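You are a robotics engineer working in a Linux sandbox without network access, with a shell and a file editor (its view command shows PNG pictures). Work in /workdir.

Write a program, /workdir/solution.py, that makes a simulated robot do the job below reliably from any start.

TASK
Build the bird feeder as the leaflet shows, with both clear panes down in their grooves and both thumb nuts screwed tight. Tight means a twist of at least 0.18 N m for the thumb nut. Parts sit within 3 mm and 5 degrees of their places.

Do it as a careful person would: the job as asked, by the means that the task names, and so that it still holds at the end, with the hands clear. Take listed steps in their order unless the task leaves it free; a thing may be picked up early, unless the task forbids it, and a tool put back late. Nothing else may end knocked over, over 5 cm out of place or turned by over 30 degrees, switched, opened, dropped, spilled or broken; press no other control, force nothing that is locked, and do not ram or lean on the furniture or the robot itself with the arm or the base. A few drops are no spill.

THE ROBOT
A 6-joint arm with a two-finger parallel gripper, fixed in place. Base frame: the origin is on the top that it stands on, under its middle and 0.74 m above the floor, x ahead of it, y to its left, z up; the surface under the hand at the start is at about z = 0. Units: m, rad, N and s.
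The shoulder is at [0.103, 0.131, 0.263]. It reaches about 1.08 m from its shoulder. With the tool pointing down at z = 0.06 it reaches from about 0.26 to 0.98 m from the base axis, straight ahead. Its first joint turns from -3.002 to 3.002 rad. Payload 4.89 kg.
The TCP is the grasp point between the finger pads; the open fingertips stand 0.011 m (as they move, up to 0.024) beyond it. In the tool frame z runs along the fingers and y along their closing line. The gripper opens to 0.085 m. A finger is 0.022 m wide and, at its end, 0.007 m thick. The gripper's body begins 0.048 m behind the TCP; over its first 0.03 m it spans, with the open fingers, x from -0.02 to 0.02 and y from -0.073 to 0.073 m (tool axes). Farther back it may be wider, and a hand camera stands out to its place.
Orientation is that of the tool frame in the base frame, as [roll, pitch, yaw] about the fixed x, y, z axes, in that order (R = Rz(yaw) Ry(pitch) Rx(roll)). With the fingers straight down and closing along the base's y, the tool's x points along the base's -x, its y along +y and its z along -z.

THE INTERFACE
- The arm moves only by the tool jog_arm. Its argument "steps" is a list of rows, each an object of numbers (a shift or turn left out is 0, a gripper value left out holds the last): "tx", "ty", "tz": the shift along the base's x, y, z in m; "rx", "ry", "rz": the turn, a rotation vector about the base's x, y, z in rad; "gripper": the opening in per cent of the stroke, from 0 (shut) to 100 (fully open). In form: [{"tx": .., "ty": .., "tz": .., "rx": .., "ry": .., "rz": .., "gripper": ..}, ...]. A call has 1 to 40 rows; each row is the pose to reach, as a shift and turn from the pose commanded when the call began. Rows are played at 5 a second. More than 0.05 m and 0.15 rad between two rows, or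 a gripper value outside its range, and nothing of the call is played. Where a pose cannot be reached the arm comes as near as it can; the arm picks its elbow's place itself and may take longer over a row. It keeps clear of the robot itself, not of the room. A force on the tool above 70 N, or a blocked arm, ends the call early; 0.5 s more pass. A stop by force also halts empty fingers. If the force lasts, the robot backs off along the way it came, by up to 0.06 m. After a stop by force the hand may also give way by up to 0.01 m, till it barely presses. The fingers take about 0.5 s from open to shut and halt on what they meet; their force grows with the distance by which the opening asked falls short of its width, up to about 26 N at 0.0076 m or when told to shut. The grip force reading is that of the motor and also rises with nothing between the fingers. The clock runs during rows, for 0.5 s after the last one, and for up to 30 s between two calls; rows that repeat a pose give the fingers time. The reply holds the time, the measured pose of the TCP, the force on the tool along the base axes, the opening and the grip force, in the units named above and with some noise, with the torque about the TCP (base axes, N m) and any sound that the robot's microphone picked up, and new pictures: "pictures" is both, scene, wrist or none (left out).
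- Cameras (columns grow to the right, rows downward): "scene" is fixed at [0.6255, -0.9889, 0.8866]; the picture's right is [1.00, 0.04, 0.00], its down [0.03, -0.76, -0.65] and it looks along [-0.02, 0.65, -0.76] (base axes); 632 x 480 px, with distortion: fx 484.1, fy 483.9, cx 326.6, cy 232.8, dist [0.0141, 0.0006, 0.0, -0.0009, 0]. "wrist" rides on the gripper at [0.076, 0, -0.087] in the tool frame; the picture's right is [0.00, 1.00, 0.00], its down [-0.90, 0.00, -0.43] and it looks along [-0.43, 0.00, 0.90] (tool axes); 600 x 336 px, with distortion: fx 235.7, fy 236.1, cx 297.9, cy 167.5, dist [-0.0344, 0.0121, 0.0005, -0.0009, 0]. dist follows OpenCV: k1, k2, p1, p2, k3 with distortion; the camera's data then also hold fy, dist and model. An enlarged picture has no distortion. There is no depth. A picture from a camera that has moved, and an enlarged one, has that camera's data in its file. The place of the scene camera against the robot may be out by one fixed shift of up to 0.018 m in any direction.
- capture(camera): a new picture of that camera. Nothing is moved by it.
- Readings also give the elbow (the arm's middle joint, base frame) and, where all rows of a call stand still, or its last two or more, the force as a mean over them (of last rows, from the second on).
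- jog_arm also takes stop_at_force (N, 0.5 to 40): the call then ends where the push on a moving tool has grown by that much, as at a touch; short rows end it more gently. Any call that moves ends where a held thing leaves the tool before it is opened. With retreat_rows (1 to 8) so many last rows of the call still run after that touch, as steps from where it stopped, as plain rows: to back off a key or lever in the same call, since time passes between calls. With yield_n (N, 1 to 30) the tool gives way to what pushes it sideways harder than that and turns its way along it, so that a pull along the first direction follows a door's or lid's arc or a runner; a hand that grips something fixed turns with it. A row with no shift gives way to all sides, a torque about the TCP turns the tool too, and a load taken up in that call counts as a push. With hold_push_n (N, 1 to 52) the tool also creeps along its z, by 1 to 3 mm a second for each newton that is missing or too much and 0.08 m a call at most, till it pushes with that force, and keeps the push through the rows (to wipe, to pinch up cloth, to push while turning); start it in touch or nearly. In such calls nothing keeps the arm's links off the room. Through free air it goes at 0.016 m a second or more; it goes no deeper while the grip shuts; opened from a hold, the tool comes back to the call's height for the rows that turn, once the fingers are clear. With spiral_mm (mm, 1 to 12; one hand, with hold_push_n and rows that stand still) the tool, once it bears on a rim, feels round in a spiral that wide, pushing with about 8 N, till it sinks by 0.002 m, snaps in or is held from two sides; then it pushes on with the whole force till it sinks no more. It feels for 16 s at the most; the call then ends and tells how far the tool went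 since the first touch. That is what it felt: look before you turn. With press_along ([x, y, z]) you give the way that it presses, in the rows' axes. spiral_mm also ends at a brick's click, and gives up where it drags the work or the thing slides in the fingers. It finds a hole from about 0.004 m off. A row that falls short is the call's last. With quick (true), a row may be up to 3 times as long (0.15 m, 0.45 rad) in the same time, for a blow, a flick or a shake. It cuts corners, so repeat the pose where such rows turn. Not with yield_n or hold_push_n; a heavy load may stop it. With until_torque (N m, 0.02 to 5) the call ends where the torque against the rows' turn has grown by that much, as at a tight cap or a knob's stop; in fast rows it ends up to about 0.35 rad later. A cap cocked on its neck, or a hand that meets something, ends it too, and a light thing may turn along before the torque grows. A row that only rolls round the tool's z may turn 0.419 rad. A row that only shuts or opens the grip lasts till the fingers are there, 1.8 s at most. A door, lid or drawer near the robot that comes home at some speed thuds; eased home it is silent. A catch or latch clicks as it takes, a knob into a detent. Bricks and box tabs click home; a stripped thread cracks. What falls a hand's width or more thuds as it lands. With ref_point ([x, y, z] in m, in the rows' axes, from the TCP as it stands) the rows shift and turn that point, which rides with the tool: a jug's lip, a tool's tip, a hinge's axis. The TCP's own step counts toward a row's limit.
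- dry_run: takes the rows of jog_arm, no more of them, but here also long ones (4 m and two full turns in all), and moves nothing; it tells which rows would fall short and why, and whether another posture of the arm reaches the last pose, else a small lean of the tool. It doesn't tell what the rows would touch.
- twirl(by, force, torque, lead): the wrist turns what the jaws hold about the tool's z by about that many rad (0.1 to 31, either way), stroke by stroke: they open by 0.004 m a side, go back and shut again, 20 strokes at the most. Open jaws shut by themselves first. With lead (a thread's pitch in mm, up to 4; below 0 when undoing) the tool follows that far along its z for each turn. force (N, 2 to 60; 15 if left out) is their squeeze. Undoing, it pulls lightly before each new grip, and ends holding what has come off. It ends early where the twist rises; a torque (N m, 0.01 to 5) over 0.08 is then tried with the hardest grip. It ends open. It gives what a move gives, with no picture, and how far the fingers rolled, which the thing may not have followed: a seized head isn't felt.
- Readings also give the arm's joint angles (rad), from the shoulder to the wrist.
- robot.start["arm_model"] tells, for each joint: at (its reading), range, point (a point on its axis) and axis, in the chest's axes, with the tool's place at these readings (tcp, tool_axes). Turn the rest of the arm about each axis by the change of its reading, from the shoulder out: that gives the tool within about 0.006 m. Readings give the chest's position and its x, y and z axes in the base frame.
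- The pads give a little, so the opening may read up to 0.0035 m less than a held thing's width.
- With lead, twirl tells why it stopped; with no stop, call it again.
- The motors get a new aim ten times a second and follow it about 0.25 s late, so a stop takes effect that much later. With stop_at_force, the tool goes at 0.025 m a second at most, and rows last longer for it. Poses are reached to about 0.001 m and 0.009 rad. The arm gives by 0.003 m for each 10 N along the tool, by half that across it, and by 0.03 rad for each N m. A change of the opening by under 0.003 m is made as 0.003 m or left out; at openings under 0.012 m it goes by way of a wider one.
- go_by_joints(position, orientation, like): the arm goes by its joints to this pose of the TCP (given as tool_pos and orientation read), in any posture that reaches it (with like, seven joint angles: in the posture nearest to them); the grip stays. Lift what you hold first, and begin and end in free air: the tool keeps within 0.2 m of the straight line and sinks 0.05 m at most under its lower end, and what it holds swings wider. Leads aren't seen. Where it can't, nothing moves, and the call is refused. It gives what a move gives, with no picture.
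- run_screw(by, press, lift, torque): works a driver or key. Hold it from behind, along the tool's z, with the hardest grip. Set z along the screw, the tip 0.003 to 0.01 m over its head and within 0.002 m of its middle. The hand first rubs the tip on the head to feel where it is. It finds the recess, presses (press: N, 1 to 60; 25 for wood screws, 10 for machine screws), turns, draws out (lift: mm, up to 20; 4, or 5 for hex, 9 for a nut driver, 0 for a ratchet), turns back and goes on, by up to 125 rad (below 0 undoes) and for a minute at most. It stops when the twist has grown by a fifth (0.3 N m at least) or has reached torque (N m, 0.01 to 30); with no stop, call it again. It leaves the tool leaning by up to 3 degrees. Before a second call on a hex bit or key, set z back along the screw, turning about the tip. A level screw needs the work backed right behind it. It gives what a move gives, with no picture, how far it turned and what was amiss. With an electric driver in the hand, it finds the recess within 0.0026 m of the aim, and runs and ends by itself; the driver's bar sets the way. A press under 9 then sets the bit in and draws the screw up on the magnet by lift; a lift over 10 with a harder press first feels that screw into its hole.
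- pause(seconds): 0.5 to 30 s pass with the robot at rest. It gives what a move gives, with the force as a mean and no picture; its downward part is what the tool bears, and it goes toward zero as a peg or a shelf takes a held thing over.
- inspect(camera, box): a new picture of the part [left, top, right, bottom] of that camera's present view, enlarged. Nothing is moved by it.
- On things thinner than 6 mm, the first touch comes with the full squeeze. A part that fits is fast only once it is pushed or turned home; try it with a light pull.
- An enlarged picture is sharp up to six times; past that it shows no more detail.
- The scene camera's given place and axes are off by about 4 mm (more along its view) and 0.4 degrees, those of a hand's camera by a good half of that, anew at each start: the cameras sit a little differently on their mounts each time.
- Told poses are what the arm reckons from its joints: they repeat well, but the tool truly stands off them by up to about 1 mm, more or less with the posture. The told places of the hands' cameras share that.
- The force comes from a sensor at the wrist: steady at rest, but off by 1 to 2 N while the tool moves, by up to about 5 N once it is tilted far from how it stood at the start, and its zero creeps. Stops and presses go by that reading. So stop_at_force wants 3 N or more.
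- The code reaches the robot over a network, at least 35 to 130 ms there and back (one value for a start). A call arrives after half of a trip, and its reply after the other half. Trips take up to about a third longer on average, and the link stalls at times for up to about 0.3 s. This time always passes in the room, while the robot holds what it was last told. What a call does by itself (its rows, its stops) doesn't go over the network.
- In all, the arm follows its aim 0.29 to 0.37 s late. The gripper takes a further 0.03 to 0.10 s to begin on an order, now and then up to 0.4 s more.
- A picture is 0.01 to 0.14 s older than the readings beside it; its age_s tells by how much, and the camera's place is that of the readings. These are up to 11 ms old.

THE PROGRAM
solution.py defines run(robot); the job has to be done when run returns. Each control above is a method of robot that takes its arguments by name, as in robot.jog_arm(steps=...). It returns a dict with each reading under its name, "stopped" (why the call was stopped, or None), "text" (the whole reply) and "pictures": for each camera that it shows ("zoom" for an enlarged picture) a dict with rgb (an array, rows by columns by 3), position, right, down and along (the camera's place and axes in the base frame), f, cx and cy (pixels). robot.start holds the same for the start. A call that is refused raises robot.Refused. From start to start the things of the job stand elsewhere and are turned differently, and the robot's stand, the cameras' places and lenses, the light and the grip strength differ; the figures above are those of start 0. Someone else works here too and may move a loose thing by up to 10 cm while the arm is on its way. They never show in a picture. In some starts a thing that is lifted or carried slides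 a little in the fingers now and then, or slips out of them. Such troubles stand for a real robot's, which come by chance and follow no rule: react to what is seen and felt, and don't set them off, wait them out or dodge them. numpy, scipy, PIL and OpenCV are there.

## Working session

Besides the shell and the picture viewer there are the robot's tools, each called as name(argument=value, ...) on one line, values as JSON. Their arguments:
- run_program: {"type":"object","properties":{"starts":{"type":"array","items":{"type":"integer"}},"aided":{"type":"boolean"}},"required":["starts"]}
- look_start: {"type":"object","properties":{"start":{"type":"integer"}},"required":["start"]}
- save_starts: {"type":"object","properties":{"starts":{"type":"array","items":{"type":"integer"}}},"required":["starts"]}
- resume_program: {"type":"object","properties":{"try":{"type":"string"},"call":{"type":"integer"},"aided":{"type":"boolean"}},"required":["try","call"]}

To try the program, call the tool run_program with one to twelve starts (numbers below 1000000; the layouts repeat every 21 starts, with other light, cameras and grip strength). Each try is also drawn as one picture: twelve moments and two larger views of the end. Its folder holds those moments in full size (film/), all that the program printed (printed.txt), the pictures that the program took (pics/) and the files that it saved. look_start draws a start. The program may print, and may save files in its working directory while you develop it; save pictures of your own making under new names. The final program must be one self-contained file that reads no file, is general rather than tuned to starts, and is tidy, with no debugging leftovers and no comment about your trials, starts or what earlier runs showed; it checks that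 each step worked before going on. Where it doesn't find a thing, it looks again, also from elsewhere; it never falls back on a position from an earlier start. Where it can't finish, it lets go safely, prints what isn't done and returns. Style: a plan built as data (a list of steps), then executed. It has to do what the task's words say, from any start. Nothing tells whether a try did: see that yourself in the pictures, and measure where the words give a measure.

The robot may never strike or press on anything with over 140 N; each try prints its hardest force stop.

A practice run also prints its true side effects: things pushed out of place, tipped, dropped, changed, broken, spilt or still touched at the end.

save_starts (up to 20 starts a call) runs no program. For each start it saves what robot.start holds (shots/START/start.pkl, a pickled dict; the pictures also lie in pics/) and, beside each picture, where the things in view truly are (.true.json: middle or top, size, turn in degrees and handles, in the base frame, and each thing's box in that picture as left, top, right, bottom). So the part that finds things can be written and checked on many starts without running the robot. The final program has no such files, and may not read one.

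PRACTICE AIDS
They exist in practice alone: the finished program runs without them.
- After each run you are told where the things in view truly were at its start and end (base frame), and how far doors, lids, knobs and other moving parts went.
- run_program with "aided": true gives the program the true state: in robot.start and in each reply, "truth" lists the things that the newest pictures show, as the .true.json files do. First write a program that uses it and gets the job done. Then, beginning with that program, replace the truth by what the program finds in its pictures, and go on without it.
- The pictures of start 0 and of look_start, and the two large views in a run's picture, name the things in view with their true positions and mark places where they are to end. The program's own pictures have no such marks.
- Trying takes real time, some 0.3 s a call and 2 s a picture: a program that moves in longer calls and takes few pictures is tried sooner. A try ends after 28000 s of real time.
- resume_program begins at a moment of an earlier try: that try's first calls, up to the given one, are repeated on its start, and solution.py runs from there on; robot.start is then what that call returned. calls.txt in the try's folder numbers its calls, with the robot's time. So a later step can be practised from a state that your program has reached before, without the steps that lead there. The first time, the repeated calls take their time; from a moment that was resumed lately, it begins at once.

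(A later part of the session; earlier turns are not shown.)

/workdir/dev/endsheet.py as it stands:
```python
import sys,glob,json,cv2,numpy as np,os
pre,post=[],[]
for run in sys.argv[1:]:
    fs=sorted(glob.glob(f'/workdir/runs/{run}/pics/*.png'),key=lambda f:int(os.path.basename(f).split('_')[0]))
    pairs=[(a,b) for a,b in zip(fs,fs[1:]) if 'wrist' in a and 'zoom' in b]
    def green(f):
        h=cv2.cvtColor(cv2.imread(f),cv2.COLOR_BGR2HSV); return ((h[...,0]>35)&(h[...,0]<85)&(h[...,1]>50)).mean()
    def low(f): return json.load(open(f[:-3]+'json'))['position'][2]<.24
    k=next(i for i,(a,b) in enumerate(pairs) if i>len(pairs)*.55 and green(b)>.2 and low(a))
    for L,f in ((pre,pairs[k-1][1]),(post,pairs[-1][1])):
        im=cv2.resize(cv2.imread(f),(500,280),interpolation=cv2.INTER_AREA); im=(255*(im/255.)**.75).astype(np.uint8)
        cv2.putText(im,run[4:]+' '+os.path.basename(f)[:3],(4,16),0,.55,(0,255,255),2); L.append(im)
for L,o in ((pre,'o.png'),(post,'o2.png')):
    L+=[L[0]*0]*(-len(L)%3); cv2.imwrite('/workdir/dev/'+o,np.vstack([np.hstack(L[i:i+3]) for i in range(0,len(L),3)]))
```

run_program(starts=[140,141,142,143,144,145,146,147,148,149,150,156], aided=false)

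```text
start 140: the program ran to its end; ended at 1265 s after 567 calls; force stops 0; side effects: none; picture: runs/064_start140/film.png
truly, at the start (base frame, m): feeder floor middle [0.443, -0.357, 0.085], turned -46.0 degrees; gable middle [0.282, -0.15, 0.061], turned -131.0 degrees; hopper pane middle [0.224, -0.217, 0.044], turned -41.0 degrees; perch middle [0.339, -0.515, 0.02], turned -44.0 degrees; suet peg middle [0.424, -0.61, 0.045], turned -39.0 degrees; suet roll middle [0.649, -0.687, 0.023], turned -12.0 degrees; water dish middle [0.16, -0.262, 0.017], turned -109.0 degrees; sealing washer middle [0.613, -0.63, 0.005], turned -134.0 degrees; gable middle [0.319, -0.107, 0.061], turned -131.0 degrees; hopper pane middle [0.25, -0.187, 0.044], turned -41.0 degrees; perch middle [0.37, -0.483, 0.02], turned -44.0 degrees; suet peg middle [0.454, -0.572, 0.045], turned -39.0 degrees; suet roll middle [0.676, -0.805, 0.023], turned -73.0 degrees; water dish middle [0.326, -0.006, 0.017], turned -123.0 degrees; sealing washer middle [0.483, -0.64, 0.005], turned -40.0 degrees; seed wedge middle [0.244, -0.398, 0.013], turned -52.0 degrees
truly, at the end (base frame, m): feeder floor middle [0.442, -0.354, 0.085], turned -47.0 degrees; gable middle [0.49, -0.405, 0.073], turned 133.0 degrees; perch middle [0.38, -0.413, 0.036], turned -47.0 degrees; suet peg middle [0.321, -0.292, 0.046], turned -37.0 degrees; suet roll middle [0.562, -0.416, 0.041], turned -5.0 degrees; water dish middle [0.497, -0.479, 0.023], turned -102.0 degrees; sealing washer middle [0.394, -0.303, 0.152], turned -146.0 degrees; gable middle [0.394, -0.304, 0.073], turned -47.0 degrees; perch middle [0.504, -0.297, 0.036], turned -47.0 degrees; suet peg middle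 [0.563, -0.416, 0.046], turned -23.0 degrees; suet roll middle [0.322, -0.291, 0.041], turned 53.0 degrees; water dish middle [0.387, -0.23, 0.023], turned -177.0 degrees; sealing washer middle [0.49, -0.405, 0.152], turned -32.0 degrees; feeder roof middle [0.442, -0.354, 0.119], turned 133.0 degrees; thumb nut middle [0.394, -0.303, 0.165], turned 158.0 degrees; thumb nut middle [0.49, -0.405, 0.165], turned 72.0 degrees
The bird feeder is built.

start 141: the program ran to its end; ended at 1251 s after 572 calls; force stops 0; side effects: none; picture: runs/064_start141/film.png
truly, at the start (base frame, m): feeder floor middle [0.525, -0.285, 0.085], turned -41.0 degrees; gable middle [0.34, -0.099, 0.061], turned -139.0 degrees; hopper pane middle [0.273, -0.157, 0.044], turned -49.0 degrees; perch middle [0.403, -0.441, 0.02], turned -47.0 degrees; suet peg middle [0.497, -0.564, 0.045], turned -17.0 degrees; suet roll middle [0.68, -0.601, 0.023], turned 47.0 degrees; water dish middle [0.406, 0.029, 0.017], turned -91.0 degrees; sealing washer middle [0.551, -0.649, 0.005], turned -155.0 degrees; gable middle [0.383, -0.061, 0.061], turned -139.0 degrees; hopper pane middle [0.303, -0.131, 0.044], turned -49.0 degrees; perch middle [0.435, -0.411, 0.02], turned -47.0 degrees; suet peg middle [0.511, -0.518, 0.045], turned -17.0 degrees; suet roll middle [0.622, -0.52, 0.023], turned 3.0 degrees; water dish middle [0.201, -0.247, 0.017], turned -8.0 degrees; sealing washer middle [0.738, -0.679, 0.005], turned -18.0 degrees; seed wedge middle [0.297, -0.31, 0.013], turned -81.0 degrees
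truly, at the end (base frame, m): feeder floor middle [0.524, -0.284, 0.085], turned -41.0 degrees; gable middle [0.577, -0.33, 0.073], turned 139.0 degrees; hopper pane middle [0.501, -0.312, 0.068], turned -41.0 degrees; perch middle [0.468, -0.348, 0.036], turned -41.0 degrees; suet peg middle [0.398, -0.234, 0.046], turned -17.0 degrees; suet roll middle [0.398, -0.234, 0.041], turned 37.0 degrees; water dish middle [0.457, -0.167, 0.023], turned -40.0 degrees; sealing washer middle [0.577, -0.33, 0.152], turned -135.0 degrees; gable middle [0.471, -0.239, 0.073], turned -41.0 degrees; perch middle [0.58, -0.221, 0.036], turned -41.0 degrees; suet peg middle [0.65, -0.335, 0.046], turned -2.0 degrees; suet roll middle [0.65, -0.335, 0.041], turned 19.0 degrees; water dish middle [0.59, -0.403, 0.023], turned 18.0 degrees; sealing washer middle [0.472, -0.238, 0.152], turned -11.0 degrees; seed wedge middle [0.525, -0.284, 0.031], turned -41.0 degrees; feeder roof middle [0.524, -0.285, 0.119], turned -41.0 degrees
Trouble with the suet peg: the suet peg left the fingers
Trouble with the thumb nut: the thumb nut left the fingers
The bird feeder is built.

start 142: the program ran to its end; ended at 1383 s after 647 calls; force stops 0; side effects: none; picture: runs/064_start142/film.png
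truly, at the start (base frame, m): feeder floor middle [0.558, -0.323, 0.085], turned -46.0 degrees; gable middle [0.412, -0.115, 0.061], turned -152.0 degrees; hopper pane middle [0.334, -0.157, 0.044], turned -62.0 degrees; perch middle [0.415, -0.478, 0.02], turned -44.0 degrees; suet peg middle [0.509, -0.551, 0.045], turned -50.0 degrees; suet roll middle [0.67, -0.714, 0.023], turned 29.0 degrees; water dish middle [0.184, -0.187, 0.017], turned -175.0 degrees; sealing washer middle [0.928, -0.597, 0.005], turned 59.0 degrees; gable middle [0.463, -0.088, 0.061], turned -152.0 degrees; hopper pane middle [0.369, -0.138, 0.044], turned -62.0 degrees; perch middle [0.445, -0.446, 0.02], turned -44.0 degrees; suet peg middle [0.546, -0.52, 0.045], turned -50.0 degrees; suet roll middle [0.631, -0.6, 0.023], turned -178.0 degrees; water dish middle [0.254, -0.052, 0.017], turned -73.0 degrees; sealing washer middle [0.677, -0.252, 0.005], turned -41.0 degrees; seed wedge middle [0.326, -0.327, 0.013], turned 167.0 degrees
truly, at the end (base frame, m): feeder floor middle [0.558, -0.322, 0.085], turned -46.0 degrees; gable middle [0.51, -0.271, 0.073], turned -47.0 degrees; perch middle [0.496, -0.381, 0.036], turned -46.0 degrees; suet peg middle [0.437, -0.26, 0.046], turned -35.0 degrees; suet roll middle [0.437, -0.26, 0.041], turned -163.0 degrees; water dish middle [0.614, -0.445, 0.023], turned -156.0 degrees; sealing washer middle [0.51, -0.271, 0.152], turned 38.0 degrees; gable middle [0.606, -0.372, 0.073], turned 134.0 degrees; perch middle [0.619, -0.263, 0.036], turned -46.0 degrees; suet peg middle [0.678, -0.383, 0.046], turned -39.0 degrees; suet roll middle [0.678, -0.383, 0.041], turned -162.0 degrees; water dish middle [0.501, -0.198, 0.023],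 turned -108.0 degrees; sealing washer middle [0.606, -0.373, 0.152], turned 17.0 degrees; feeder roof middle [0.558, -0.322, 0.119], turned 134.0 degrees; thumb nut middle [0.606, -0.372, 0.165], turned 150.0 degrees; thumb nut middle [0.509, -0.271, 0.165], turned 66.0 degrees
Trouble with the water dish: the water dish left the fingers
Trouble with the suet roll: the suet roll left the fingers
Trouble with the roof: the roof left the fingers
Trouble with the washer: the washer left the fingers
The bird feeder is built.

start 143: the program ran to its end; ended at 1138 s after 510 calls; force stops 0; side effects: none; picture: runs/064_start143/film.png
truly, at the start (base frame, m): feeder floor middle [0.255, 0.544, 0.085], turned 44.0 degrees; gable middle [0.055, 0.329, 0.061], turned -67.0 degrees; hopper pane middle [0.089, 0.247, 0.044], turned 23.0 degrees; perch middle [0.431, 0.423, 0.02], turned 37.0 degrees; suet peg middle [0.562, 0.539, 0.045], turned 76.0 degrees; suet roll middle [0.661, 0.645, 0.023], turned 150.0 degrees; water dish middle [0.258, 0.229, 0.017], turned -93.0 degrees; sealing washer middle [0.64, 0.717, 0.005], turned 91.0 degrees; gable middle [0.033, 0.381, 0.061], turned -67.0 degrees; hopper pane middle [0.074, 0.284, 0.044], turned 23.0 degrees; perch middle [0.404, 0.458, 0.02], turned 37.0 degrees; suet peg middle [0.515, 0.551, 0.045], turned 76.0 degrees; suet roll middle [0.503, 0.674, 0.023], turned 107.0 degrees; water dish middle [0.198, 0.149, 0.017], turned 18.0 degrees; sealing washer middle [0.468, 0.618, 0.005], turned 110.0 degrees; seed wedge middle [0.363, 0.32, 0.013], turned -36.0 degrees
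truly, at the end (base frame, m): feeder floor middle [0.254, 0.542, 0.085], turned 44.0 degrees; gable middle [0.204, 0.494, 0.073], turned 44.0 degrees; perch middle [0.313, 0.482, 0.036], turned 44.0 degrees; suet peg middle [0.193, 0.421, 0.046], turned 99.0 degrees; suet roll middle [0.194, 0.422, 0.041], turned 168.0 degrees; water dish middle [0.377, 0.599, 0.023], turned -75.0 degrees; sealing washer middle [0.204, 0.493, 0.152], turned -124.0 degrees; gable middle [0.305, 0.591, 0.073], turned -136.0 degrees; perch middle [0.195, 0.603, 0.036], turned 44.0 degrees; suet peg middle [0.314, 0.664, 0.046], turned 96.0 degrees; suet roll middle [0.315, 0.664, 0.041], turned 116.0 degrees; water dish middle [0.13, 0.486, 0.023], turned 109.0 degrees; sealing washer middle [0.304, 0.591, 0.152], turned 126.0 degrees; feeder roof middle [0.254, 0.542, 0.119], turned 44.0 degrees; thumb nut middle [0.304, 0.591, 0.165], turned 142.0 degrees; thumb nut middle [0.204, 0.494, 0.165], turned 74.0 degrees
The bird feeder is built.

start 144: the program ran to its end; ended at 1226 s after 542 calls; force stops 0; side effects: none; picture: runs/064_start144/film.png
truly, at the start (base frame, m): feeder floor middle [0.474, -0.375, 0.085], turned -45.0 degrees; gable middle [0.303, -0.159, 0.061], turned -135.0 degrees; hopper pane middle [0.241, -0.222, 0.044], turned -45.0 degrees; perch middle [0.319, -0.501, 0.02], turned -69.0 degrees; suet peg middle [0.41, -0.618, 0.045], turned -33.0 degrees; suet roll middle [0.571, -0.709, 0.023], turned -117.0 degrees; water dish middle [0.13, -0.332, 0.017], turned -22.0 degrees; sealing washer middle [0.645, -0.752, 0.005], turned -168.0 degrees; gable middle [0.343, -0.118, 0.061], turned -135.0 degrees; hopper pane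 middle [0.269, -0.193, 0.044], turned -45.0 degrees; perch middle [0.36, -0.485, 0.02], turned -69.0 degrees; suet peg middle [0.436, -0.578, 0.045], turned -33.0 degrees; suet roll middle [0.807, -0.736, 0.023], turned 26.0 degrees; water dish middle [0.257, -0.021, 0.017], turned -129.0 degrees; sealing washer middle [0.646, -0.818, 0.005], turned -167.0 degrees; seed wedge middle [0.246, -0.414, 0.013], turned 52.0 degrees
truly, at the end (base frame, m): feeder floor middle [0.473, -0.373, 0.085], turned -45.0 degrees; gable middle [0.522, -0.423, 0.073], turned 135.0 degrees; perch middle [0.412, -0.433, 0.036], turned -45.0 degrees; suet peg middle [0.351, -0.314, 0.046], turned -10.0 degrees; suet roll middle [0.595, -0.432, 0.041], turned -101.0 degrees; water dish middle [0.531, -0.495, 0.023], turned 25.0 degrees; sealing washer middle [0.522, -0.423, 0.152], turned -174.0 degrees; gable middle [0.423, -0.324, 0.073], turned -45.0 degrees; perch middle [0.533, -0.313, 0.036], turned -45.0 degrees; suet peg middle [0.595, -0.432, 0.046], turned -7.0 degrees; suet roll middle [0.351, -0.314, 0.041], turned 75.0 degrees; water dish middle [0.414, -0.25, 0.023], turned -115.0 degrees; sealing washer middle [0.423, -0.323, 0.152], turned -160.0 degrees; feeder roof middle [0.473, -0.373, 0.119], turned -45.0 degrees; thumb nut middle [0.423, -0.323, 0.165], turned 30.0 degrees; thumb nut middle [0.522, -0.422, 0.165], turned 18.0 degrees
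Trouble with the suet peg: the suet peg left the fingers
Trouble with the washer: the washer left the fingers
The bird feeder is built.

start 145: the program ran to its end; ended at 1316 s after 582 calls; force stops 0; side effects: none; picture: runs/064_start145/film.png
truly, at the start (base frame, m): feeder floor middle [0.551, -0.315, 0.085], turned -44.0 degrees; gable middle [0.332, -0.142, 0.061], turned -124.0 degrees; hopper pane middle [0.283, -0.216, 0.044], turned -34.0 degrees; perch middle [0.389, -0.469, 0.02], turned -20.0 degrees; suet peg middle [0.505, -0.567, 0.045], turned -82.0 degrees; suet roll middle [0.609, -0.68, 0.023], turned -55.0 degrees; water dish middle [0.194, -0.273, 0.017], turned -48.0 degrees; sealing washer middle [0.48, -0.645, 0.005], turned -120.0 degrees; gable middle [0.364, -0.095, 0.061], turned -124.0 degrees; hopper pane middle [0.305, -0.182, 0.044], turned -34.0 degrees; perch middle [0.404, -0.427, 0.02], turned -20.0 degrees; suet peg middle [0.552, -0.561, 0.045], turned -82.0 degrees; suet roll middle [0.786, -0.76, 0.023], turned -45.0 degrees; water dish middle [0.432, -0.007, 0.017], turned 50.0 degrees; sealing washer middle [0.675, -0.655, 0.005], turned -93.0 degrees; seed wedge middle [0.258, -0.375, 0.013], turned -59.0 degrees
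truly, at the end (base frame, m): feeder floor middle [0.55, -0.314, 0.085], turned -44.0 degrees; gable middle [0.6, -0.363, 0.073], turned 136.0 degrees; perch middle [0.491, -0.375, 0.036], turned -44.0 degrees; suet peg middle [0.426, -0.257, 0.046], turned -79.0 degrees; suet roll middle [0.673, -0.371, 0.041], turned -45.0 degrees; water dish middle [0.489, -0.192, 0.023], turned -2.0 degrees; sealing washer middle [0.6, -0.362, 0.152], turned -99.0 degrees; gable middle [0.5, -0.265, 0.073], turned -44.0 degrees; perch middle [0.609, -0.253, 0.036], turned -44.0 degrees; suet peg middle [0.673, -0.37, 0.046], turned -70.0 degrees; suet roll middle [0.426, -0.257, 0.041], turned 52.0 degrees; water dish middle [0.611, -0.435, 0.023], turned 27.0 degrees; sealing washer middle [0.499, -0.266, 0.152], turned -89.0 degrees; feeder roof middle [0.55, -0.314, 0.119], turned -44.0 degrees; thumb nut middle [0.499, -0.265, 0.165], turned -110.0 degrees; thumb nut middle [0.6, -0.362, 0.165], turned 119.0 degrees
Trouble with the pane: the pane left the fingers
The bird feeder is built.

start 146: the program ran to its end; ended at 1145 s after 498 calls; force stops 0; side effects: none; picture: runs/064_start146/film.png
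truly, at the start (base frame, m): feeder floor middle [0.557, -0.281, 0.085], turned -56.0 degrees; gable middle [0.349, -0.112, 0.061], turned -139.0 degrees; hopper pane middle [0.282, -0.169, 0.044], turned -49.0 degrees; perch middle [0.382, -0.449, 0.02], turned -45.0 degrees; suet peg middle [0.494, -0.549, 0.045], turned -22.0 degrees; suet roll middle [0.76, -0.771, 0.023], turned 145.0 degrees; water dish middle [0.442, -0.022, 0.017], turned 41.0 degrees; sealing washer middle [0.658, -0.733, 0.005], turned -88.0 degrees; gable middle [0.393, -0.074, 0.061], turned -139.0 degrees; hopper pane middle [0.312, -0.143, 0.044], turned -49.0 degrees; perch middle [0.413, -0.418, 0.02], turned -45.0 degrees; suet peg middle [0.512, -0.504, 0.045], turned -22.0 degrees; suet roll middle [0.657, -0.636, 0.023], turned -36.0 degrees; water dish middle [0.225, -0.047, 0.017], turned -19.0 degrees; sealing washer middle [0.605, -0.597, 0.005], turned 64.0 degrees; seed wedge middle [0.309, -0.284, 0.013], turned -45.0 degrees
truly, at the end (base frame, m): feeder floor middle [0.556, -0.28, 0.085], turned -56.0 degrees; perch middle [0.486, -0.328, 0.036], turned -56.0 degrees; suet peg middle [0.447, -0.2, 0.046], turned 5.0 degrees; suet roll middle [0.447, -0.2, 0.041], turned -137.0 degrees; water dish middle [0.591, -0.412, 0.023], turned -32.0 degrees; sealing washer middle [0.517, -0.223, 0.152], turned -76.0 degrees; gable middle [0.595, -0.339, 0.073], turned 124.0 degrees; perch middle [0.627, -0.233, 0.036], turned -56.0 degrees; suet peg middle [0.665, -0.362, 0.046], turned -11.0 degrees; suet roll middle [0.665, -0.361, 0.041], turned -15.0 degrees; water dish middle [0.521, -0.15, 0.023], turned -68.0 degrees; sealing washer middle [0.596, -0.338, 0.152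], turned 88.0 degrees; feeder roof middle [0.556, -0.281, 0.119], turned -56.0 degrees; thumb nut middle [0.595, -0.338, 0.165], turned 126.0 degrees; thumb nut middle [0.517, -0.223, 0.165], turned -136.0 degrees; leaflet middle [0.777, -0.111, 0.133], turned -49.0 degrees
The bird feeder is built.

start 147: the program ran to its end; ended at 1103 s after 477 calls; force stops 0; side effects: none; picture: runs/064_start147/film.png
truly, at the start (base frame, m): feeder floor middle [0.557, -0.267, 0.085], turned -54.0 degrees; gable middle [0.384, 0.002, 0.061], turned -115.0 degrees; hopper pane middle [0.347, -0.079, 0.044], turned -25.0 degrees; perch middle [0.462, -0.499, 0.02], turned -38.0 degrees; suet peg middle [0.632, -0.506, 0.045], turned -65.0 degrees; suet roll middle [0.598, -0.653, 0.023], turned 9.0 degrees; water dish middle [0.291, -0.147, 0.017], turned -50.0 degrees; sealing washer middle [0.356, -0.333, 0.005], turned 8.0 degrees; gable middle [0.408, 0.053, 0.061], turned -115.0 degrees; hopper pane middle [0.364, -0.043, 0.044], turned -25.0 degrees; perch middle [0.49, -0.465, 0.02], turned -38.0 degrees; suet peg middle [0.676, -0.485, 0.045], turned -65.0 degrees; suet roll middle [0.664, -0.606, 0.023], turned 123.0 degrees; water dish middle [0.198, -0.281, 0.017], turned 56.0 degrees; sealing washer middle [0.48, -0.596, 0.005], turned -84.0 degrees; seed wedge middle [0.281, -0.256, 0.013], turned -50.0 degrees
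truly, at the end (base frame, m): feeder floor middle [0.555, -0.266, 0.085], turned -54.0 degrees; gable middle [0.597, -0.323, 0.073], turned 126.0 degrees; perch middle [0.487, -0.316, 0.036], turned -54.0 degrees; suet peg middle [0.444, -0.189, 0.046], turned -54.0 degrees; suet roll middle [0.444, -0.189, 0.041], turned 23.0 degrees; water dish middle [0.594, -0.396, 0.023], turned -65.0 degrees; sealing washer middle [0.596, -0.323, 0.152], turned 37.0 degrees; gable middle [0.514, -0.209, 0.073], turned -54.0 degrees; hopper pane middle [0.527, -0.287, 0.068], turned -54.0 degrees; perch middle [0.624, -0.216, 0.036], turned -54.0 degrees; suet peg middle [0.667, -0.343, 0.046], turned -50.0 degrees; suet roll middle [0.667, -0.343, 0.041], turned 140.0 degrees; water dish middle [0.516, -0.136, 0.023], turned 106.0 degrees; sealing washer middle [0.514, -0.21, 0.152], turned -53.0 degrees; seed wedge middle [0.555, -0.266, 0.031], turned -54.0 degrees; feeder roof middle [0.555, -0.266, 0.119], turned 126.0 degrees
The bird feeder is built.

start 148: the program ran to its end; ended at 1176 s after 506 calls; force stops 0; side effects: none; picture: runs/064_start148/film.png
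truly, at the start (base frame, m): feeder floor middle [0.556, -0.264, 0.085], turned -46.0 degrees; gable middle [0.381, -0.084, 0.061], turned -158.0 degrees; hopper pane middle [0.299, -0.118, 0.044], turned -68.0 degrees; perch middle [0.429, -0.451, 0.02], turned -34.0 degrees; suet peg middle [0.634, -0.572, 0.045], turned -14.0 degrees; suet roll middle [0.763, -0.684, 0.023], turned -32.0 degrees; water dish middle [0.235, -0.182, 0.017], turned -32.0 degrees; sealing washer middle [0.641, -0.698, 0.005], turned -20.0 degrees; gable middle [0.434, -0.063, 0.061], turned -158.0 degrees; hopper pane middle [0.336, -0.103, 0.044], turned -68.0 degrees; perch middle [0.454, -0.415, 0.02], turned -34.0 degrees; suet peg middle [0.645, -0.526, 0.045], turned -14.0 degrees; suet roll middle [0.514, -0.547, 0.023], turned -48.0 degrees; water dish middle [0.178, -0.249, 0.017], turned -83.0 degrees; sealing washer middle [0.313, -0.411, 0.005], turned 94.0 degrees; seed wedge middle [0.28, -0.331, 0.013], turned -75.0 degrees
truly, at the end (base frame, m): feeder floor middle [0.555, -0.262, 0.085], turned -46.0 degrees; perch middle [0.495, -0.321, 0.036], turned -46.0 degrees; suet peg middle [0.434, -0.201, 0.046], turned -2.0 degrees; suet roll middle [0.435, -0.201, 0.041], turned -20.0 degrees; water dish middle [0.612, -0.386, 0.023], turned -14.0 degrees; sealing washer middle [0.507, -0.212, 0.152], turned -11.0 degrees; gable middle [0.604, -0.313, 0.073], turned 134.0 degrees; perch middle [0.617, -0.203, 0.036], turned -46.0 degrees; suet peg middle [0.676, -0.323, 0.046], turned -10.0 degrees; suet roll middle [0.676, -0.324, 0.041], turned -39.0 degrees; water dish middle [0.5, -0.138, 0.023], turned -67.0 degrees; sealing washer middle [0.603, -0.313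, 0.152], turned 135.0 degrees; feeder roof middle [0.556, -0.262, 0.119], turned -46.0 degrees; thumb nut middle [0.604, -0.313, 0.165], turned 37.0 degrees; thumb nut middle [0.507, -0.212, 0.165], turned -172.0 degrees; leaflet middle [0.726, -0.094, 0.133], turned -41.0 degrees
The bird feeder is built.

start 149: the program ran to its end; ended at 1106 s after 490 calls; force stops 0; side effects: none; picture: runs/064_start149/film.png
truly, at the start (base frame, m): feeder floor middle [0.536, -0.296, 0.085], turned -42.0 degrees; gable middle [0.315, -0.086, 0.061], turned -104.0 degrees; hopper pane middle [0.293, -0.172, 0.044], turned -14.0 degrees; perch middle [0.393, -0.437, 0.02], turned -54.0 degrees; suet peg middle [0.494, -0.539, 0.045], turned -54.0 degrees; suet roll middle [0.663, -0.505, 0.023], turned -41.0 degrees; water dish middle [0.276, -0.404, 0.017], turned 43.0 degrees; sealing washer middle [0.658, -0.591, 0.005], turned -106.0 degrees; gable middle [0.329, -0.031, 0.061], turned -104.0 degrees; hopper pane middle [0.303, -0.133, 0.044], turned -14.0 degrees; perch middle [0.429, -0.411, 0.02], turned -54.0 degrees; suet peg middle [0.533, -0.51, 0.045], turned -54.0 degrees; suet roll middle [0.606, -0.675, 0.023], turned 12.0 degrees; water dish middle [0.188, -0.196, 0.017], turned 109.0 degrees; sealing washer middle [0.731, -0.25, 0.005], turned 178.0 degrees; seed wedge middle [0.296, -0.332, 0.013], turned -51.0 degrees
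truly, at the end (base frame, m): feeder floor middle [0.535, -0.295, 0.085], turned -42.0 degrees; gable middle [0.587, -0.341, 0.073], turned 138.0 degrees; perch middle [0.478, -0.358, 0.036], turned -41.0 degrees; suet peg middle [0.409, -0.243, 0.046], turned -46.0 degrees; suet roll middle [0.66, -0.346, 0.041], turned -34.0 degrees; water dish middle [0.601, -0.412, 0.023], turned 82.0 degrees; sealing washer middle [0.483, -0.248, 0.152], turned -88.0 degrees; gable middle [0.482, -0.248, 0.073], turned -42.0 degrees; perch middle [0.591, -0.231, 0.036], turned -42.0 degrees; suet peg middle [0.66, -0.346, 0.046], turned -32.0 degrees; suet roll middle [0.409, -0.243, 0.041], turned 20.0 degrees; water dish middle [0.469, -0.176, 0.023], turned 167.0 degrees; sealing washer middle [0.587, -0.341, 0.152], turned 172.0 degrees; feeder roof middle [0.535, -0.295, 0.119], turned 138.0 degrees; thumb nut middle [0.482, -0.248, 0.165], turned 24.0 degrees; thumb nut middle [0.587, -0.341, 0.165], turned 156.0 degrees
The bird feeder is built.

start 150: the program ran to its end; ended at 1174 s after 496 calls; force stops 0; side effects: none; picture: runs/064_start150/film.png
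truly, at the start (base frame, m): feeder floor middle [0.565, -0.273, 0.085], turned -40.0 degrees; gable middle [0.385, -0.077, 0.061], turned -143.0 degrees; hopper pane middle [0.314, -0.13, 0.044], turned -53.0 degrees; perch middle [0.405, -0.459, 0.02], turned -37.0 degrees; suet peg middle [0.482, -0.547, 0.045], turned -48.0 degrees; suet roll middle [0.848, -0.667, 0.023], turned 37.0 degrees; water dish middle [0.269, -0.199, 0.017], turned -16.0 degrees; sealing washer middle [0.772, -0.595, 0.005], turned 8.0 degrees; gable middle [0.431, -0.043, 0.061], turned -143.0 degrees; hopper pane middle [0.346, -0.106, 0.044], turned -53.0 degrees; perch middle [0.431, -0.423, 0.02], turned -37.0 degrees; suet peg middle [0.518, -0.515, 0.045], turned -48.0 degrees; suet roll middle [0.72, -0.704, 0.023], turned 177.0 degrees; water dish middle [0.294, 0.005, 0.017], turned -50.0 degrees; sealing washer middle [0.593, -0.535, 0.005], turned 120.0 degrees; seed wedge middle [0.328, -0.278, 0.013], turned -34.0 degrees
truly, at the end (base frame, m): feeder floor middle [0.564, -0.271, 0.085], turned -40.0 degrees; gable middle [0.617, -0.316, 0.073], turned 140.0 degrees; hopper pane middle [0.541, -0.3, 0.068], turned -39.0 degrees; perch middle [0.51, -0.337, 0.036], turned -39.0 degrees; suet peg middle [0.436, -0.224, 0.046], turned -40.0 degrees; suet roll middle [0.437, -0.225, 0.041], turned 95.0 degrees; water dish middle [0.633, -0.388, 0.023], turned 26.0 degrees; sealing washer middle [0.51, -0.227, 0.152], turned 147.0 degrees; gable middle [0.509, -0.227, 0.073], turned -39.0 degrees; perch middle [0.618, -0.206, 0.036], turned -40.0 degrees; suet peg middle [0.691, -0.318, 0.046], turned -30.0 degrees; suet roll middle [0.691, -0.318, 0.041], turned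 -173.0 degrees; water dish middle [0.494, -0.155, 0.023], turned -20.0 degrees; sealing washer middle [0.617, -0.316, 0.152], turned 135.0 degrees; seed wedge middle [0.564, -0.271, 0.031], turned -40.0 degrees; feeder roof middle [0.564, -0.272, 0.119], turned -40.0 degrees
Trouble with the seed wedge: the seed wedge left the fingers
The bird feeder is built.

start 156: the program ran to its end; ended at 1151 s after 503 calls; force stops 0; side effects: none; picture: runs/064_start156/film.png
truly, at the start (base frame, m): feeder floor middle [0.573, -0.311, 0.085], turned -39.0 degrees; gable middle [0.35, -0.056, 0.061], turned -106.0 degrees; hopper pane middle [0.325, -0.141, 0.044], turned -16.0 degrees; perch middle [0.453, -0.478, 0.02], turned -46.0 degrees; suet peg middle [0.535, -0.564, 0.045], turned -46.0 degrees; suet roll middle [0.713, -0.772, 0.023], turned -162.0 degrees; water dish middle [0.276, -0.368, 0.017], turned 85.0 degrees; sealing washer middle [0.373, -0.481, 0.005], turned 149.0 degrees; gable middle [0.366, -0.002, 0.061], turned -106.0 degrees; hopper pane middle [0.336, -0.103, 0.044], turned -16.0 degrees; perch middle [0.484, -0.448, 0.02], turned -46.0 degrees; suet peg middle [0.57, -0.53, 0.045], turned -46.0 degrees; suet roll middle [0.86, -0.668, 0.023], turned -106.0 degrees; water dish middle [0.243, -0.209, 0.017], turned 40.0 degrees; sealing washer middle [0.726, -0.452, 0.005], turned -127.0 degrees; seed wedge middle [0.379, -0.352, 0.013], turned -57.0 degrees
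truly, at the end (base frame, m): feeder floor middle [0.572, -0.309, 0.085], turned -40.0 degrees; gable middle [0.626, -0.354, 0.073], turned 140.0 degrees; perch middle [0.518, -0.375, 0.036], turned -40.0 degrees; suet peg middle [0.445, -0.262, 0.046], turned -40.0 degrees; suet roll middle [0.446, -0.262, 0.041], turned -156.0 degrees; water dish middle [0.642, -0.425, 0.023], turned 106.0 degrees; sealing washer middle [0.518, -0.265, 0.152], turned -174.0 degrees; gable middle [0.518, -0.265, 0.073], turned -40.0 degrees; hopper pane middle [0.549, -0.338, 0.068], turned -40.0 degrees; perch middle [0.627, -0.244, 0.036], turned -40.0 degrees; suet peg middle [0.7, -0.356, 0.046], turned -31.0 degrees; suet roll middle [0.7, -0.356, 0.041], turned 132.0 degrees; water dish middle [0.503, -0.193, 0.023], turned 62.0 degrees; sealing washer middle [0.626, -0.354, 0.152], turned -118.0 degrees; feeder roof middle [0.572, -0.31, 0.119], turned -39.0 degrees; thumb nut middle [0.626, -0.354, 0.165], turned 143.0 degrees
The bird feeder is built.
```

```bash
cd /workdir; python3 dev/endsheet.py $(ls runs | grep ^064_); for d in runs/064_*; do echo -n "$(basename $d): twirls $(grep -c twirl $d/calls.txt) slips $(grep -c 'left the fingers' $d/printed.txt); "; done; echo; cmp solution.py runs/064_start156/solution.py && echo "solution.py is the tried file"
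```

```text
064_start140: twirls 6 slips 0; 064_start141: twirls 6 slips 2; 064_start142: twirls 6 slips 4; 064_start143: twirls 6 slips 0; 064_start144: twirls 6 slips 2; 064_start145: twirls 6 slips 1; 064_start146: twirls 6 slips 0; 064_start147: twirls 6 slips 0; 064_start148: twirls 6 slips 0; 064_start149: twirls 6 slips 0; 064_start150: twirls 6 slips 1; 064_start156: twirls 6 slips 0; 
solution.py is the tried file
```

View /workdir/dev/o.png

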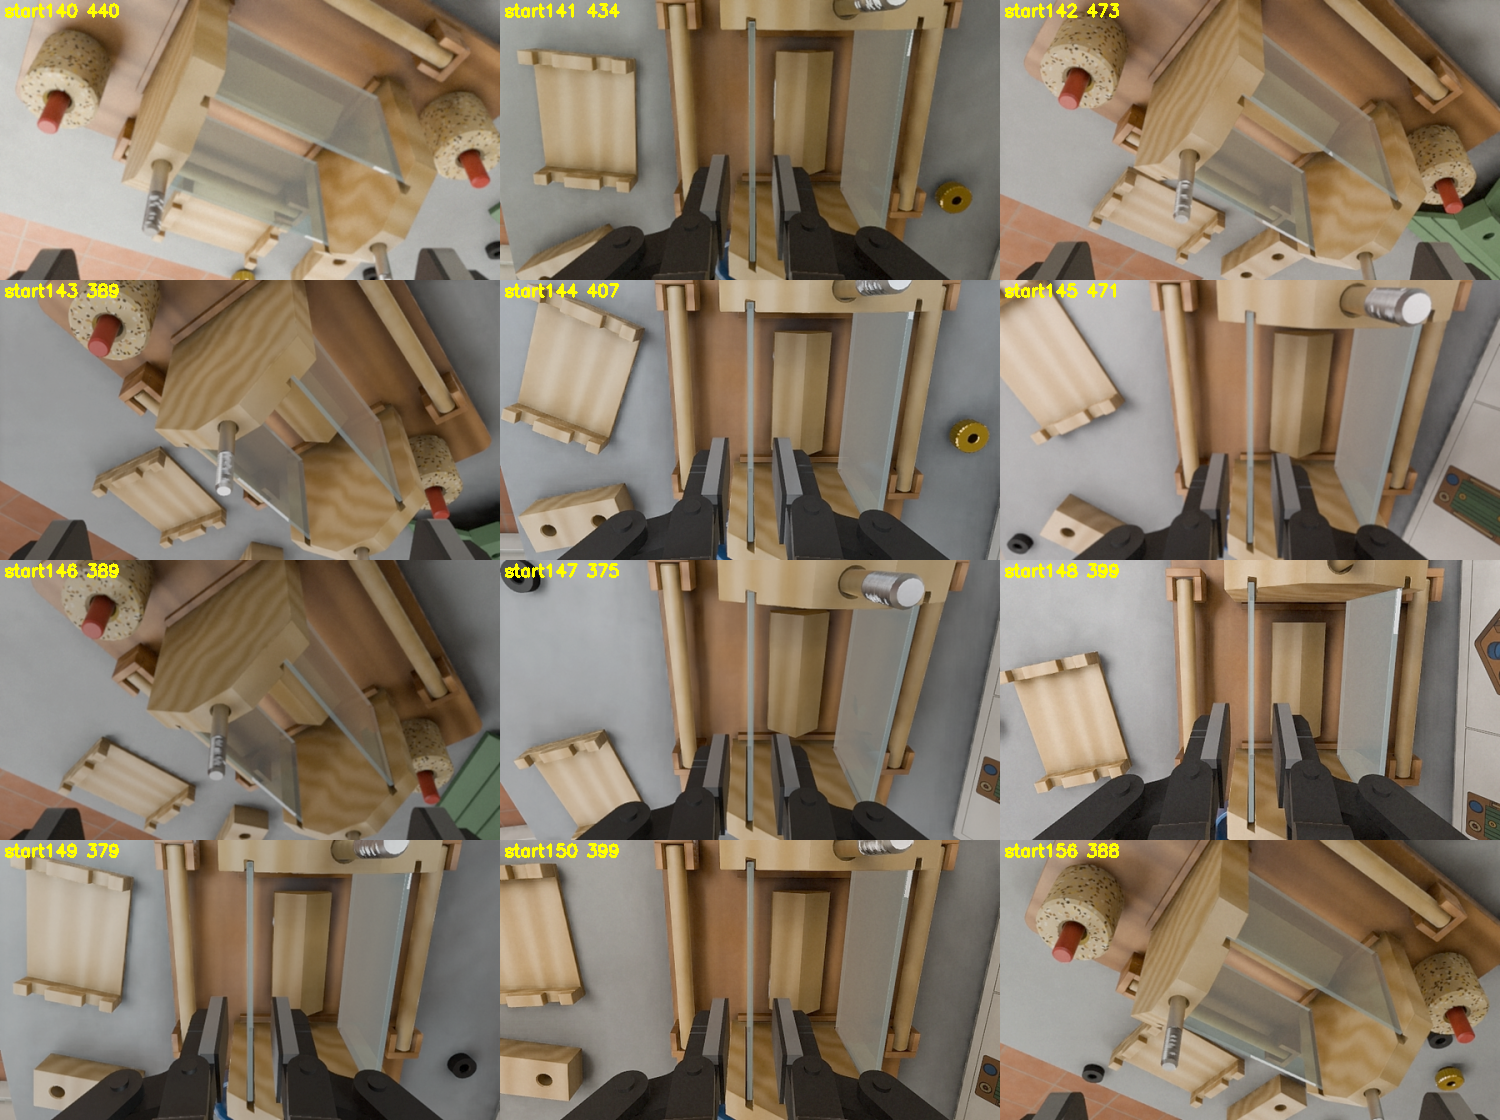

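View /workdir/dev/o2.png

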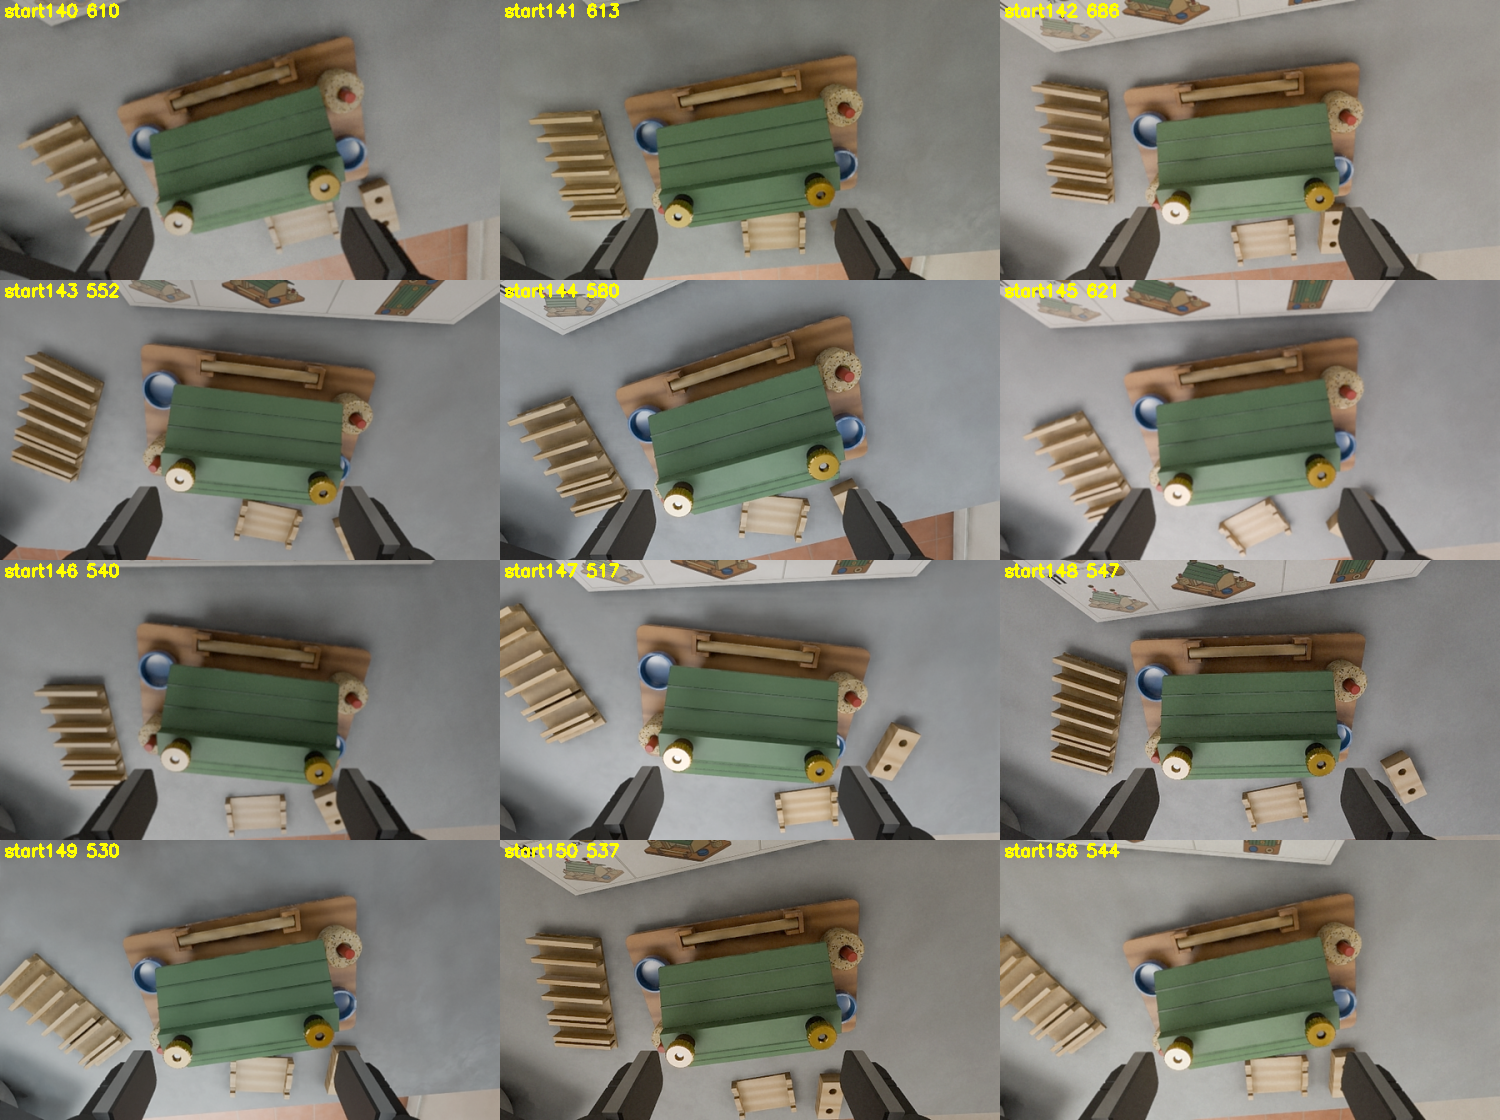

